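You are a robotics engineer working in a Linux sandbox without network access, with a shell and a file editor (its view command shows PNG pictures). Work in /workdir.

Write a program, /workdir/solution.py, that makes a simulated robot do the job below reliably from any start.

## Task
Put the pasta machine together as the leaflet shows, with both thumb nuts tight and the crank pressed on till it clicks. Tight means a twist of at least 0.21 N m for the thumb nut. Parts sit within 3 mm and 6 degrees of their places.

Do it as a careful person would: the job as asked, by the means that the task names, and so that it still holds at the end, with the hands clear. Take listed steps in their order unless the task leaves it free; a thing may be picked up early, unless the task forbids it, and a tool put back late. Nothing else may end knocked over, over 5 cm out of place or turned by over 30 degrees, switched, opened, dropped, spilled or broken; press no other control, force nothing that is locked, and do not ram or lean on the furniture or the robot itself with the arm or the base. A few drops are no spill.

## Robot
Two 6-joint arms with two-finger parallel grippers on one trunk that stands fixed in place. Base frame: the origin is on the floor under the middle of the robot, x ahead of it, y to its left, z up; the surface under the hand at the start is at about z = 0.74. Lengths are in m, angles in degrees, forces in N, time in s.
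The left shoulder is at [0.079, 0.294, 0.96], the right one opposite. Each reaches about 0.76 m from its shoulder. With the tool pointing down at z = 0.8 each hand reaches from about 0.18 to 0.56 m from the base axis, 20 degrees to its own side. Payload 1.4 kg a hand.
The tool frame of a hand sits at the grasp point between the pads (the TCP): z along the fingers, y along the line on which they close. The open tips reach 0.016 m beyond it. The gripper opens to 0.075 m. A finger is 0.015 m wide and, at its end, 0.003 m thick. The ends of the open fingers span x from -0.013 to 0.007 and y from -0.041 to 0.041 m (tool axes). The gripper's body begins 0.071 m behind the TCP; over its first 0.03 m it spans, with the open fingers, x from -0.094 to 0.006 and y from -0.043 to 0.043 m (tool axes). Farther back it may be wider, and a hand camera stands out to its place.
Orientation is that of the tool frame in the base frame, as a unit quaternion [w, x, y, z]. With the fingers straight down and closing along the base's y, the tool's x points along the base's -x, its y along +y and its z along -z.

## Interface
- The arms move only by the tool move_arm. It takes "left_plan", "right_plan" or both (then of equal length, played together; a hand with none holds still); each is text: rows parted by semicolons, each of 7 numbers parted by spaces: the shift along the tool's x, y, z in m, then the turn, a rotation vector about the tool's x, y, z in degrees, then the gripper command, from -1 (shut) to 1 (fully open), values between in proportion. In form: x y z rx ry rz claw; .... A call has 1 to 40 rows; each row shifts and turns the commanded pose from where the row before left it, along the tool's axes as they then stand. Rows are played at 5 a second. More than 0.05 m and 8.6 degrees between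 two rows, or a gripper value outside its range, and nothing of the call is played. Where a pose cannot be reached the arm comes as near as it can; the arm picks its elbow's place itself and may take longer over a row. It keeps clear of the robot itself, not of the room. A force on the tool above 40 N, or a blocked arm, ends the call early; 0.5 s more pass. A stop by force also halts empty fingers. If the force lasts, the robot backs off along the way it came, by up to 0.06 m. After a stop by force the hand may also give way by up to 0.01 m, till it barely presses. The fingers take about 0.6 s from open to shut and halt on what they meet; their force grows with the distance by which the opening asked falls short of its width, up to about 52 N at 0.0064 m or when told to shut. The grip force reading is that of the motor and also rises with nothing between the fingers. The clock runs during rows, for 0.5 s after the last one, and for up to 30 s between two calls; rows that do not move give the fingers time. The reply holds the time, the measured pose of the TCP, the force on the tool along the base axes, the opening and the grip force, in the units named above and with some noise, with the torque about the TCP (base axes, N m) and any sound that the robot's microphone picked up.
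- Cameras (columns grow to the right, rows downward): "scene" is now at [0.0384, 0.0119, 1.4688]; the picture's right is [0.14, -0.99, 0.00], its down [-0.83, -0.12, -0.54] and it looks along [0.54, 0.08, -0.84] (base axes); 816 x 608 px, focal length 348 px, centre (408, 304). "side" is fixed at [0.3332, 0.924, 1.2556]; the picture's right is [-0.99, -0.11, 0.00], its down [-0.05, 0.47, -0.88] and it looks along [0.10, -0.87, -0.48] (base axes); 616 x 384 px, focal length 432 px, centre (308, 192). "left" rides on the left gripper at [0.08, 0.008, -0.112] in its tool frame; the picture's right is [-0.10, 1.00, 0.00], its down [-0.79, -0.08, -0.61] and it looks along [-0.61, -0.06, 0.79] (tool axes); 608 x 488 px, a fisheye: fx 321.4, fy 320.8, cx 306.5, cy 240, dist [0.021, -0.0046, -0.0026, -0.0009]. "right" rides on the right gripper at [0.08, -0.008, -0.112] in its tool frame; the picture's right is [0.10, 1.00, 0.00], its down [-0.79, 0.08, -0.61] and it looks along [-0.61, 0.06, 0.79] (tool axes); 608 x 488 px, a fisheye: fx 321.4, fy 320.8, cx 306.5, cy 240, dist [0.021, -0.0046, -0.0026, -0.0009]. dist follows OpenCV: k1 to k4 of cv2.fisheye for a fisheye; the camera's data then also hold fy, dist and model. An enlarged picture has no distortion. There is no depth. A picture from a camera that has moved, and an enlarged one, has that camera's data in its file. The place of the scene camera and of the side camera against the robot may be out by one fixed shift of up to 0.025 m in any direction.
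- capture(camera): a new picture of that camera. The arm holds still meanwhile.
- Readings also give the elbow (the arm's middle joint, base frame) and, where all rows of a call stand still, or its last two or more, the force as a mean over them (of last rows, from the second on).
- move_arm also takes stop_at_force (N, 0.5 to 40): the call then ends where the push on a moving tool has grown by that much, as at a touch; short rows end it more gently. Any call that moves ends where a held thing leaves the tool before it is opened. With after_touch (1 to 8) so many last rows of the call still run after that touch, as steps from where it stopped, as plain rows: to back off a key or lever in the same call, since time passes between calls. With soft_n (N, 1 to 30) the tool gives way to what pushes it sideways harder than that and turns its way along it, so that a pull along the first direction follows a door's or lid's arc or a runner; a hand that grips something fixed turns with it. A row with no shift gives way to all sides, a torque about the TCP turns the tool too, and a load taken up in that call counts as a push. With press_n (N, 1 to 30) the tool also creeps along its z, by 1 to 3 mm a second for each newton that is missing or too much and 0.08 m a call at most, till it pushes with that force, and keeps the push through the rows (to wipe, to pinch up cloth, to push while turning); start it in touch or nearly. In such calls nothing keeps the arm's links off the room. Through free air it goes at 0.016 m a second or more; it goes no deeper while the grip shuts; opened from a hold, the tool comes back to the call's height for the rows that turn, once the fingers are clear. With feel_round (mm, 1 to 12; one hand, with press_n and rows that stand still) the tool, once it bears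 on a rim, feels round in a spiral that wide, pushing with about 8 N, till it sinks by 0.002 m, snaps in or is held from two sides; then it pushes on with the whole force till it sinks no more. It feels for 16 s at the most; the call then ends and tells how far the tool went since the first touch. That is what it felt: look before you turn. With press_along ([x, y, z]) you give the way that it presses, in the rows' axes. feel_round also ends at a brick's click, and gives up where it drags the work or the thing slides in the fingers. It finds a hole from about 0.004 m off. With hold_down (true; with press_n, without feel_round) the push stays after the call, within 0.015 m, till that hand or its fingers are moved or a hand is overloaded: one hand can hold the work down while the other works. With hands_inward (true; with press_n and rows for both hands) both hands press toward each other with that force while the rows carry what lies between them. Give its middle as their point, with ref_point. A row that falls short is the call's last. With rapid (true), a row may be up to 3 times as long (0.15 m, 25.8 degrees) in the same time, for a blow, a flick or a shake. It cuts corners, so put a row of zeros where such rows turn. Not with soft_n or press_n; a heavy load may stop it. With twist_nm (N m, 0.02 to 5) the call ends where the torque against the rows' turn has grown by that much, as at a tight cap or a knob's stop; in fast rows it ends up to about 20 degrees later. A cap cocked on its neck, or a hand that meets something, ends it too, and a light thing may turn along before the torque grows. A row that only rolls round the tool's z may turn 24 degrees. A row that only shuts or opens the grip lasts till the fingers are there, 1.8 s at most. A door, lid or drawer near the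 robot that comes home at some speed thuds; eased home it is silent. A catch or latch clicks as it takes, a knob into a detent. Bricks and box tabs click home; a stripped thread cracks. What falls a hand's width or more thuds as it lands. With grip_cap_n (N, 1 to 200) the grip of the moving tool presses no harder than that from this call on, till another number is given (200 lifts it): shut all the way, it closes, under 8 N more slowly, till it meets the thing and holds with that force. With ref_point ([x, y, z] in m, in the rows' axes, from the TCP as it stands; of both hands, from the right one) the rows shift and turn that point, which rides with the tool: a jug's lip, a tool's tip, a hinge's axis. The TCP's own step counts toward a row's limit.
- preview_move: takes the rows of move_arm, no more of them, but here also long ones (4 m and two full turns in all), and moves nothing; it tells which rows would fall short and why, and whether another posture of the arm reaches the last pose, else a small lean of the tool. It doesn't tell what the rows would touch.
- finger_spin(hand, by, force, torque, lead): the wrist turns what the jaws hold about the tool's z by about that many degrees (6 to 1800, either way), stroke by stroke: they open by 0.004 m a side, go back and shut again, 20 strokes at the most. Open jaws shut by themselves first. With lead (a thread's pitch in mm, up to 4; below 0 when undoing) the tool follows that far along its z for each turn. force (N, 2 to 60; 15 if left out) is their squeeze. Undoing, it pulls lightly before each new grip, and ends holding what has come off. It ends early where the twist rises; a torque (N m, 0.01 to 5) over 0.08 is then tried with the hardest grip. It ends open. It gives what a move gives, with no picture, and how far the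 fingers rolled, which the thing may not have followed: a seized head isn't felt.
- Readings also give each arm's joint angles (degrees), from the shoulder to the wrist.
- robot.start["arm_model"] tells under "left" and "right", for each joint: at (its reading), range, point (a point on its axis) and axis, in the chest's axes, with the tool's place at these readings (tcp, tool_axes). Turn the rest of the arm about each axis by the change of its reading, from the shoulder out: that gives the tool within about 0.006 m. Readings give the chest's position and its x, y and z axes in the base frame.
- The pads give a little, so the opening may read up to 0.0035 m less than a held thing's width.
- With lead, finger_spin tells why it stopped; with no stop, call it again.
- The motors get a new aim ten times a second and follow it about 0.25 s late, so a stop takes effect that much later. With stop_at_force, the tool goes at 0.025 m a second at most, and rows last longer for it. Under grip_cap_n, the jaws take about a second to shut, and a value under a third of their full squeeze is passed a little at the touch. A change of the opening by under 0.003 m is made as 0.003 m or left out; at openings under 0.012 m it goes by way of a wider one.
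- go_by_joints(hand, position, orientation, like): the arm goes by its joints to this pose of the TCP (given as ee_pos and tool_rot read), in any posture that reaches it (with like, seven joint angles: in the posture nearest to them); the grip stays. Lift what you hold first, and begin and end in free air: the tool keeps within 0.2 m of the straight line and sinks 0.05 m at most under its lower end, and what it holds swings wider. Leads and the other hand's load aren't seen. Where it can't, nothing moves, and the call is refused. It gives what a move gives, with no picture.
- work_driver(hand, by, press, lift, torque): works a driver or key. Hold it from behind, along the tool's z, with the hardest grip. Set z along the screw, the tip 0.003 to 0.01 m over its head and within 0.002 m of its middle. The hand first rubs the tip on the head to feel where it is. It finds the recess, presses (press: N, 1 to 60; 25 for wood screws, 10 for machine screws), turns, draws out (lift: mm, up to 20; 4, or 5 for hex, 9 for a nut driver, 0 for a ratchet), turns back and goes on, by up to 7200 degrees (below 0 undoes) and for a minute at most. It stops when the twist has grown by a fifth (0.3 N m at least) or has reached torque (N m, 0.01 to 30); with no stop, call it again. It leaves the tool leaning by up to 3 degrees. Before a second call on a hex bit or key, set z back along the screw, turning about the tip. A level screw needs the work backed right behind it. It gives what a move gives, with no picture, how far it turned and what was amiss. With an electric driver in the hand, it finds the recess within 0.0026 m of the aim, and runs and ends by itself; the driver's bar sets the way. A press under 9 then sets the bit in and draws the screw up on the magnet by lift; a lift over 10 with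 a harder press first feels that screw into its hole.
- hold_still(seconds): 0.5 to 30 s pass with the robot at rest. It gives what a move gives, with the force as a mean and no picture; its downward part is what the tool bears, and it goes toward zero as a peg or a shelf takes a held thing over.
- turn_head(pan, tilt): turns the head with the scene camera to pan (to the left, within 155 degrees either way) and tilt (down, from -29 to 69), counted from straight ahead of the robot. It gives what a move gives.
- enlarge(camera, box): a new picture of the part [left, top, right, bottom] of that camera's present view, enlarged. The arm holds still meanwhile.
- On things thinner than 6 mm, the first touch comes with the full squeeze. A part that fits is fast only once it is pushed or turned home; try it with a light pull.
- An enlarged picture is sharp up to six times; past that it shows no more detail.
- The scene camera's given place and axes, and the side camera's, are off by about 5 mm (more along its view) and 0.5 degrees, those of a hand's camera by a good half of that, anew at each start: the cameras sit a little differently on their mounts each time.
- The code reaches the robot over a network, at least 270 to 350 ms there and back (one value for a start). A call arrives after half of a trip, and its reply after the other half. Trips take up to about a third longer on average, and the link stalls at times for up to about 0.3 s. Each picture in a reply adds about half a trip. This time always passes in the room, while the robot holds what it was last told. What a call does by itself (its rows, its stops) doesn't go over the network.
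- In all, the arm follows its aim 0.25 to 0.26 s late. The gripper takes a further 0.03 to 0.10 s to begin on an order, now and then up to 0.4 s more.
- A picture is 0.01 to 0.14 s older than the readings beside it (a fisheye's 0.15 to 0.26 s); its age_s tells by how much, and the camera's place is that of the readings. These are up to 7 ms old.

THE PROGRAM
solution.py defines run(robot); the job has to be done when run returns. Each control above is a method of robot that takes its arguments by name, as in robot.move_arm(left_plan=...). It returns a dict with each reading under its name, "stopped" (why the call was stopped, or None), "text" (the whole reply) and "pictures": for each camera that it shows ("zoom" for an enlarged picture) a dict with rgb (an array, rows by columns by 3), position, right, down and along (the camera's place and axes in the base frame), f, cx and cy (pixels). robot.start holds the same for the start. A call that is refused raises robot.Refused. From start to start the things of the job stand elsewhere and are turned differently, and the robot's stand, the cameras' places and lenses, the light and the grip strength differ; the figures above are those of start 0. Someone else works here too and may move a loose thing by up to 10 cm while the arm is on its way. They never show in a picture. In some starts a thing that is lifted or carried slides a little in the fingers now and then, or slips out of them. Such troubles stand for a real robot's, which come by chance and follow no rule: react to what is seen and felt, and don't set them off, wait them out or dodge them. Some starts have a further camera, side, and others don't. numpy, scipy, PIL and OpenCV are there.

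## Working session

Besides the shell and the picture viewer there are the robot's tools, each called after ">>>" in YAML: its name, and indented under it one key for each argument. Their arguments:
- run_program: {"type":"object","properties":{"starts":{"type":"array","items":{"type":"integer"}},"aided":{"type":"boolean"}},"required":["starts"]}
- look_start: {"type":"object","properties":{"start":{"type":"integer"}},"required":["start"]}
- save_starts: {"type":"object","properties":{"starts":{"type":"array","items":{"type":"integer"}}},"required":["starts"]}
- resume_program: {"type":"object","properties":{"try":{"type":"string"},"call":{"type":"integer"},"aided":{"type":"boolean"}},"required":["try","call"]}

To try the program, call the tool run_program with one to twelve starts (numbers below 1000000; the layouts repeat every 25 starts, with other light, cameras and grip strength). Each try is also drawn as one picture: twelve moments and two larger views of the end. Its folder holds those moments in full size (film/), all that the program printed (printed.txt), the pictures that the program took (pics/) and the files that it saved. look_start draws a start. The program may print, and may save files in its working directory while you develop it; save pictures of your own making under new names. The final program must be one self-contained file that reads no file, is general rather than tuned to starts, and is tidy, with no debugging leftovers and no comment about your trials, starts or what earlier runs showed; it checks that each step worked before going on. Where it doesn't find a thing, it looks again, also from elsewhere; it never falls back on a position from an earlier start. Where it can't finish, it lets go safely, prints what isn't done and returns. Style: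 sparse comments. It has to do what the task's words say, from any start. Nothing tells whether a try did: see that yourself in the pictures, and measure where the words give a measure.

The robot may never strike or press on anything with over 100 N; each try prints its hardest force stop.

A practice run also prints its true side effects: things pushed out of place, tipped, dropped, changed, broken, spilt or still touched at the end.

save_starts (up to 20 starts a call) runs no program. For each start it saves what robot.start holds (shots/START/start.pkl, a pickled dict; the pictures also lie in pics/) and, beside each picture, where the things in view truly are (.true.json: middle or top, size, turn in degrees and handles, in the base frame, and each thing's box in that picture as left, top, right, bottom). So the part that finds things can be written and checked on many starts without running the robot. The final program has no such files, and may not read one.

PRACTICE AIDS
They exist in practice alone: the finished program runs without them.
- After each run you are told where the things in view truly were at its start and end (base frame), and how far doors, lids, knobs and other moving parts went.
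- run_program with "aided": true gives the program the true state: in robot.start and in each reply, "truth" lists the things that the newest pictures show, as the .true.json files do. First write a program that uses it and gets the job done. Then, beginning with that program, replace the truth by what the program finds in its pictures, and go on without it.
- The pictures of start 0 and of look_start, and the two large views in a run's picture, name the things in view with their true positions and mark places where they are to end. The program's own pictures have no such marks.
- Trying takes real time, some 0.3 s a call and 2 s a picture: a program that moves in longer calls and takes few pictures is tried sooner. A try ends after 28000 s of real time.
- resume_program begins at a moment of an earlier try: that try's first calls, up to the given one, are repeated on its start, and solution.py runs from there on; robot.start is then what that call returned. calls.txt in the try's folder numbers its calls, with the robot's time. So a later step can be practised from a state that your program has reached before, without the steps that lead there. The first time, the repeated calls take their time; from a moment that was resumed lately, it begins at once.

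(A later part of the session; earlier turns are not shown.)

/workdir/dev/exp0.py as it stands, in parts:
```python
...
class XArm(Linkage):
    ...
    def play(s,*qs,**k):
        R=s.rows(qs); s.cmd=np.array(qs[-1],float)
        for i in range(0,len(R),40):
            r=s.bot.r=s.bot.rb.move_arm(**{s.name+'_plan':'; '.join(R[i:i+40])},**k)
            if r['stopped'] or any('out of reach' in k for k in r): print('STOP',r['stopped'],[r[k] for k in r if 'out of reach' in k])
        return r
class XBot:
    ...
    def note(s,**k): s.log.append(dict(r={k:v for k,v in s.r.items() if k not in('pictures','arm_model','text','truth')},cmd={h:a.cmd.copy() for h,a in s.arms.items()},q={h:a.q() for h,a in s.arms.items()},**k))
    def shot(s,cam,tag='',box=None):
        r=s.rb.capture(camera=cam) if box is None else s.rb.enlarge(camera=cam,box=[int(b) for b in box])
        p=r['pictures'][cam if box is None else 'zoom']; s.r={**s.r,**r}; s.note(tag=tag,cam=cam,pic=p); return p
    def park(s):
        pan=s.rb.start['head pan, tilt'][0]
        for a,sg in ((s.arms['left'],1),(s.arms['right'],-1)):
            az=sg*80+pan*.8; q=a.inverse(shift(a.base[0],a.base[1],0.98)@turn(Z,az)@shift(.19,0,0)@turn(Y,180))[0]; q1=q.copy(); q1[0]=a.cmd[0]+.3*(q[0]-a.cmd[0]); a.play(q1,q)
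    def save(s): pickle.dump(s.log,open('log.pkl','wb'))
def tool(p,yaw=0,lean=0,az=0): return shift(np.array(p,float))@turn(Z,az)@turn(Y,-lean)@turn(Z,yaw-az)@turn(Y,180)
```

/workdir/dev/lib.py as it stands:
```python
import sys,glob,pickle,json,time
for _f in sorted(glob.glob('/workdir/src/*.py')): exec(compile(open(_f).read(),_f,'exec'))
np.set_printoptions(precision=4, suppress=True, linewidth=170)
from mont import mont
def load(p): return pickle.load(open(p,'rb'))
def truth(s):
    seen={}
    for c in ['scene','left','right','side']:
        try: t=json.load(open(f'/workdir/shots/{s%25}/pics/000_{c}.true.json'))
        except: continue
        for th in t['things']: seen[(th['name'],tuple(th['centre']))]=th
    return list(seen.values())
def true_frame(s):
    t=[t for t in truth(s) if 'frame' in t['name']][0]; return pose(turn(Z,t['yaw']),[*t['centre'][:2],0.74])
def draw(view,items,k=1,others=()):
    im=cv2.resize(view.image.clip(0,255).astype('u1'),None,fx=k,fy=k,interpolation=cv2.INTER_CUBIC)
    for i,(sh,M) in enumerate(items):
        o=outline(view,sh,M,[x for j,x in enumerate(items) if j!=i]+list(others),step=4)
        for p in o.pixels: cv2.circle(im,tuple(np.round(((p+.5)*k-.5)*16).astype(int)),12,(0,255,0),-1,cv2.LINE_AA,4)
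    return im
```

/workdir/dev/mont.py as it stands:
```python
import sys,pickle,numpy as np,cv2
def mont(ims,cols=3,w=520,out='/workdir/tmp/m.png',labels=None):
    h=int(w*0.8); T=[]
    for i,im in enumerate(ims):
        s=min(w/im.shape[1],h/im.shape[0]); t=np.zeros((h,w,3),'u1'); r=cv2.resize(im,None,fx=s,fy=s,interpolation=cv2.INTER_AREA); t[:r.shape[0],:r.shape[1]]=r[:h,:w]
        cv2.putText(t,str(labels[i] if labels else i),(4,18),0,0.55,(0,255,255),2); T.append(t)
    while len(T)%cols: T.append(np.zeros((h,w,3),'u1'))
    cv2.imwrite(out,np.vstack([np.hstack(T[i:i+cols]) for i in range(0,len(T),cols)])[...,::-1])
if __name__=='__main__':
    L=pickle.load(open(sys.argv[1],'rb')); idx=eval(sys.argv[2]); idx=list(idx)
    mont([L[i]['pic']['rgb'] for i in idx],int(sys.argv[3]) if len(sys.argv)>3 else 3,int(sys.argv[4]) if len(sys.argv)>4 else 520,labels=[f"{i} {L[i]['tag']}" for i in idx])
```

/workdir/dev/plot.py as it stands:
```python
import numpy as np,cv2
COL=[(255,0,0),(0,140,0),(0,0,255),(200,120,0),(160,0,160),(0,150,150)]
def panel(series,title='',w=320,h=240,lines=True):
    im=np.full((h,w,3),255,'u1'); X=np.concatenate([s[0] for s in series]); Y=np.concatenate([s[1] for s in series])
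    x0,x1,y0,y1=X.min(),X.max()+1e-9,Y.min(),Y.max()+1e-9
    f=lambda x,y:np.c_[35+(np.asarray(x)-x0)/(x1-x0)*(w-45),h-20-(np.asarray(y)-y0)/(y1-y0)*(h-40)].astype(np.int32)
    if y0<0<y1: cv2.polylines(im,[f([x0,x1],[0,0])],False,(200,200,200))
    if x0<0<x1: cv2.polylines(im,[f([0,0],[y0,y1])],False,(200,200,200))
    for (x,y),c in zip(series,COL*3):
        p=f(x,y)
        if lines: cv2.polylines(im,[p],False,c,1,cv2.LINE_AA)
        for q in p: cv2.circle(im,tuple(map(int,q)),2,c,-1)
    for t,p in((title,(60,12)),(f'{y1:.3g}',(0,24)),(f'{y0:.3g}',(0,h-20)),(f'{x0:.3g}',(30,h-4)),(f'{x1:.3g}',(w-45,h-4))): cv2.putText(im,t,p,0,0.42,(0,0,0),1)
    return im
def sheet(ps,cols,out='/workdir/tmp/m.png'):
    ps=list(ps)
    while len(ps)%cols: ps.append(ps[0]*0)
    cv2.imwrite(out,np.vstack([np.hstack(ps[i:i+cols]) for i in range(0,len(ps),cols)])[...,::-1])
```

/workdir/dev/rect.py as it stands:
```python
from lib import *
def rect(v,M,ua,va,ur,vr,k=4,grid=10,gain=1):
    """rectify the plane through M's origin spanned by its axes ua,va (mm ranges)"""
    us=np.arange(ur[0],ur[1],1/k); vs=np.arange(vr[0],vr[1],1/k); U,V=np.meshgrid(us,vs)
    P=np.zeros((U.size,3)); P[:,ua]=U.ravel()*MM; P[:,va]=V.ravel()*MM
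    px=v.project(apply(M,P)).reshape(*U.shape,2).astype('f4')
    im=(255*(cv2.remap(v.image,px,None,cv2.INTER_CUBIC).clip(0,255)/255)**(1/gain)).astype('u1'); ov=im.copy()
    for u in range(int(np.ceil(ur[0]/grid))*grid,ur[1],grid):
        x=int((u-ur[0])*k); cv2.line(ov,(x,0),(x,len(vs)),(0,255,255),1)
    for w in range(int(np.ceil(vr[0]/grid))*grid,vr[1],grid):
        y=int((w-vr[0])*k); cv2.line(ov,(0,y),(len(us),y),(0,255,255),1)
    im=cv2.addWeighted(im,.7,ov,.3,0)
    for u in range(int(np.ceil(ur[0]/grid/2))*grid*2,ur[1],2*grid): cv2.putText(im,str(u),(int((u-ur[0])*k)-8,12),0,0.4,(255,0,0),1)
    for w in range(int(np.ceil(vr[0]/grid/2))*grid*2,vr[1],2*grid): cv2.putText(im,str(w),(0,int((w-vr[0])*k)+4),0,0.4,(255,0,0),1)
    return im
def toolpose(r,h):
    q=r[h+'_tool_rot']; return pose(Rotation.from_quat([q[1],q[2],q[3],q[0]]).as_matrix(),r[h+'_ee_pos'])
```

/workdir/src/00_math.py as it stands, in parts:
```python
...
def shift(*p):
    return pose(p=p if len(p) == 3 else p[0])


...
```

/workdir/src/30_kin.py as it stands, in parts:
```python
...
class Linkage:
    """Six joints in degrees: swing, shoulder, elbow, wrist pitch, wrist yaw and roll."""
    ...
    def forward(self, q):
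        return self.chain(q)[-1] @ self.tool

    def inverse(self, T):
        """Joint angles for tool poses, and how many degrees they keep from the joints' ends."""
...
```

View /workdir/tmp/m.png

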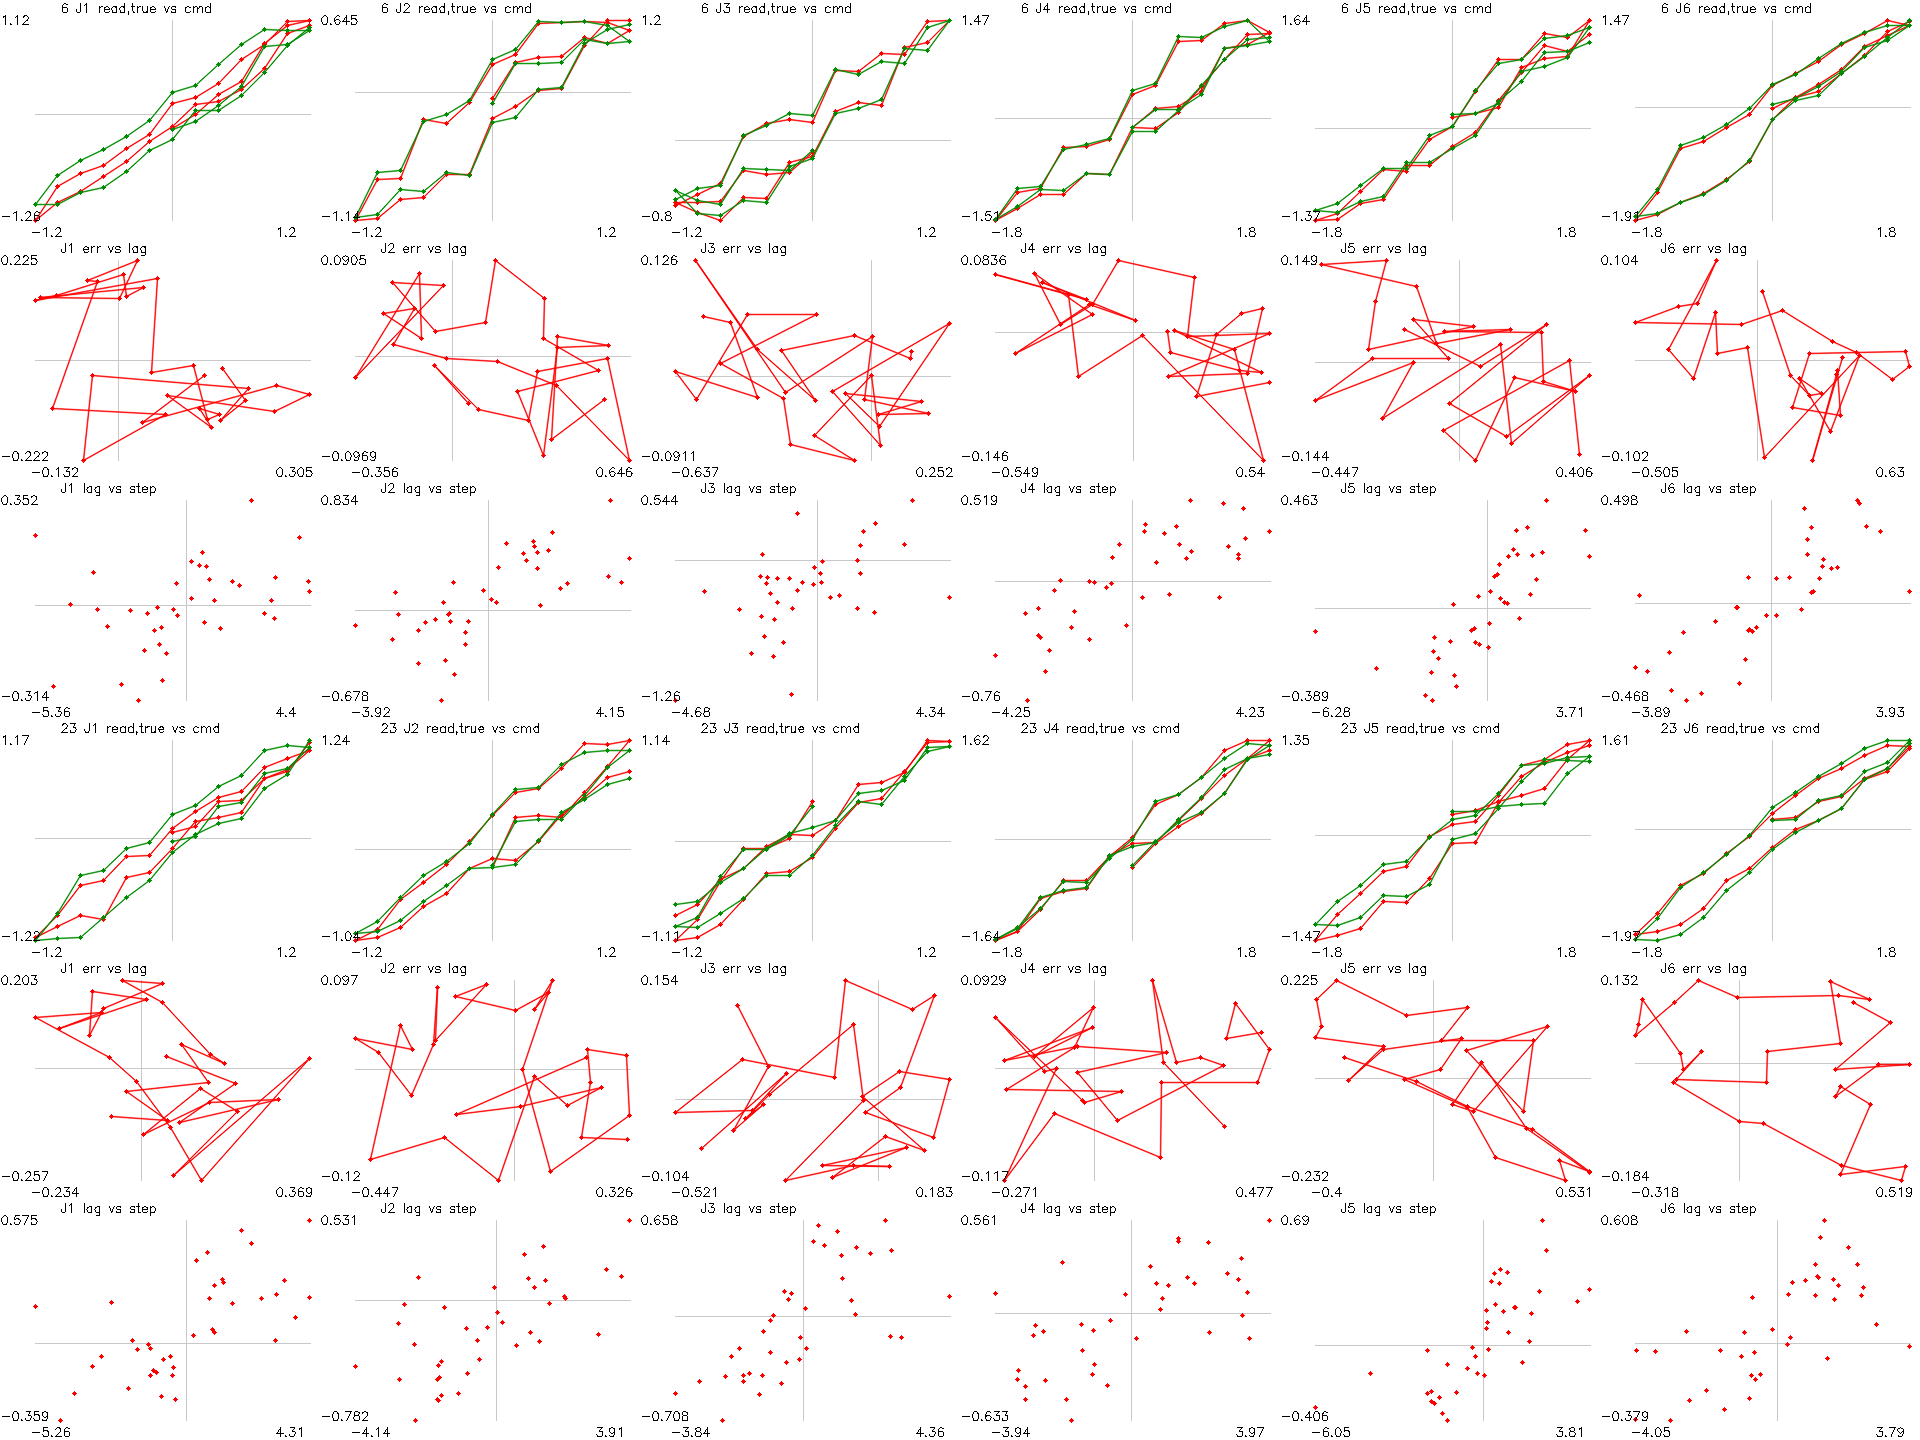

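```bash
cd /workdir && cat > solution.py <<'E'
import sys,os; sys.path.insert(0,'/workdir/dev')
from exp0 import *
def run(robot):
    b=XBot(robot); s=int(os.getcwd().split('start')[-1]); F=true_frame(s); a=b.arms['left']
    T=tool([0.38,0.2,0.97],-20); q0,m=a.inverse(T); a.play(q0)
    for ax in range(2):
        for x in np.r_[np.arange(0,6,.3),np.arange(6,-0.1,-.3)]:
            q=a.inverse(shift(np.eye(3)[ax]*x*MM)@T)[0]; a.play(q); b.note(tag=f'ax{ax}')
    for j in (1,):
        for x in np.r_[np.arange(0,1.2,.06),np.arange(1.2,-0.01,-.06)]:
            a.play(q0+np.eye(6)[j]*x); b.note(tag=f'j{j}')
    rng=np.random.default_rng(0); pat=np.array([1,1,-1,1,1,1.])
    for k in range(25):
        q=q0+rng.normal(0,1.5,6); a.play(*[q+pat*x for x in(1,1,-.8,-.8,.6,.6,-.45,-.45,.3,.3,-.15,-.15,0)]); b.note(tag='dither')
    for k in range(12):
        a.play(q0+pat,q0+pat,q0,q0); b.note(tag='same')
    b.save()
E
cat > /tmp/a.py <<'E'
import sys; sys.path.insert(0,'/workdir/dev')
from lib import *
from plot import *
P=[]
for f in sorted(glob.glob('runs/012_*/log.pkl')):
  L=load(f); K=Linkage(load('shots/0/start.pkl'),'left')
  for tag in('ax0','ax1','j1','dither','same'):
    Q=[l for l in L if l['tag']==tag]; c=np.array([l['cmd']['left'] for l in Q]); q=np.array([l['q']['left'] for l in Q])
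    C=K.forward(c)[:,:3,3]*1e3; R=K.forward(q)[:,:3,3]*1e3; n=np.arange(len(Q))
    if tag in('dither','same'): P.append(panel([(n,(R-C)[:,k]) for k in range(3)],tag+' xyz err',480,300)); P.append(panel([(n,(q-c)[:,k]) for k in range(6)],tag+' q err',480,300))
    else: P.append(panel([(n,(R-R[0])[:,k]) for k in range(3)]+[(n,(C-C[0])[:,int(tag=='ax1')])],tag+' xyz',480,300)); P.append(panel([(n,(q-q[0])[:,k]) for k in range(6)],tag+' q',480,300))
sheet(P,4)
E
```

```text
(no output)
```

>>> run_program:
  starts: [6]

```text
start 6: the program ran to its end; ended at 242 s after 161 calls; force stops 0; side effects: none; picture: runs/012_start6/film.png
truly, at the start (base frame, m): pasta machine frame middle [0.432, 0.09, 0.823], turned -86.0 degrees; drive roller middle [0.361, 0.392, 0.769], turned -1.0 degrees; smooth roller middle [0.423, 0.397, 0.769], turned -1.0 degrees; grooved roller middle [0.485, 0.395, 0.769], turned -1.0 degrees; grooved roller middle [0.547, 0.393, 0.769], turned -1.0 degrees; gear middle [0.286, 0.505, 0.764], turned -1.0 degrees; gear middle [0.285, 0.453, 0.764], turned -1.0 degrees; gear middle [0.283, 0.401, 0.764], turned -1.0 degrees; gear middle [0.282, 0.349, 0.764], turned -1.0 degrees; bearing block middle [0.493, -0.098, 0.754], turned 172.0 degrees; bearing block middle [0.344, -0.235, 0.763], turned 60.0 degrees; bearing block middle [0.444, -0.073, 0.751], turned -3.0 degrees; bearing block middle [0.259, -0.365, 0.763], turned 143.0 degrees; keeper bar middle [0.57, -0.099, 0.754], turned 152.0 degrees; keeper bar middle [0.526, -0.194, 0.756], turned 85.0 degrees; feed table middle [0.362, -0.139, 0.76], turned -137.0 degrees
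truly, at the end (base frame, m): pasta machine frame middle [0.432, 0.09, 0.823], turned -86.0 degrees; drive roller middle [0.361, 0.392, 0.769], turned -1.0 degrees; smooth roller middle [0.423, 0.397, 0.769], turned -1.0 degrees; grooved roller middle [0.485, 0.395, 0.769], turned -1.0 degrees; grooved roller middle [0.547, 0.393, 0.769], turned -1.0 degrees; gear middle [0.286, 0.505, 0.764], turned -1.0 degrees; gear middle [0.285, 0.453, 0.764], turned -1.0 degrees; gear middle [0.283, 0.401, 0.764], turned -1.0 degrees; gear middle [0.282, 0.349, 0.764], turned -1.0 degrees; bearing block middle [0.493, -0.098, 0.754], turned 172.0 degrees; bearing block middle [0.344, -0.235, 0.763], turned 60.0 degrees; bearing block middle [0.444, -0.073, 0.751], turned -3.0 degrees; bearing block middle [0.259, -0.365, 0.763], turned 143.0 degrees; keeper bar middle [0.57, -0.099, 0.754], turned 152.0 degrees; keeper bar middle [0.526, -0.194, 0.756], turned 85.0 degrees; feed table middle [0.362, -0.139, 0.76], turned -137.0 degrees
```

```bash
cd /workdir && python3 /tmp/a.py
```

```text
(no output)
```

View /workdir/tmp/m.png

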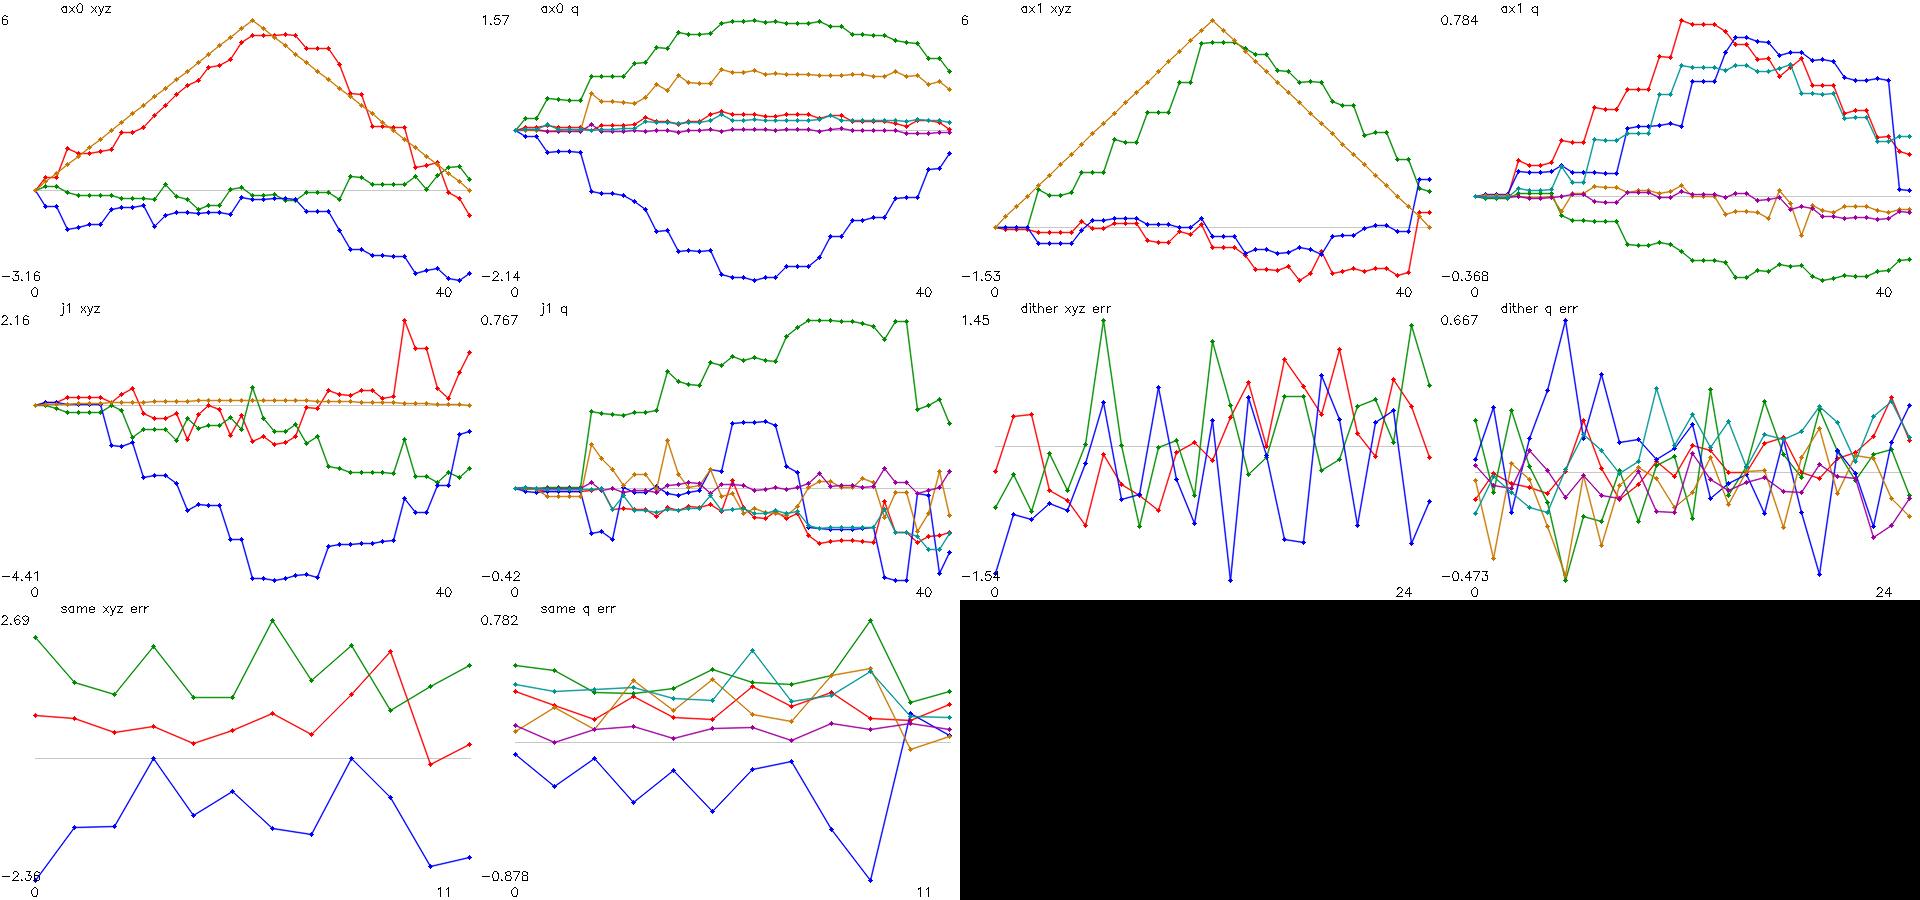

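```bash
cd /workdir
cat > solution.py <<'E'
import sys,os; sys.path.insert(0,'/workdir/dev')
from exp0 import *
def run(robot):
    b=XBot(robot); b.park(); p=b.shot('scene','full'); H,W=p['rgb'].shape[:2]; w,h=W//4,H//4
    for j in range(3):
        for i in range(4): b.shot('scene','tile',[i*w,80+j*h,i*w+w,80+j*h+h])
    b.save()
E
```

```text
(no output)
```

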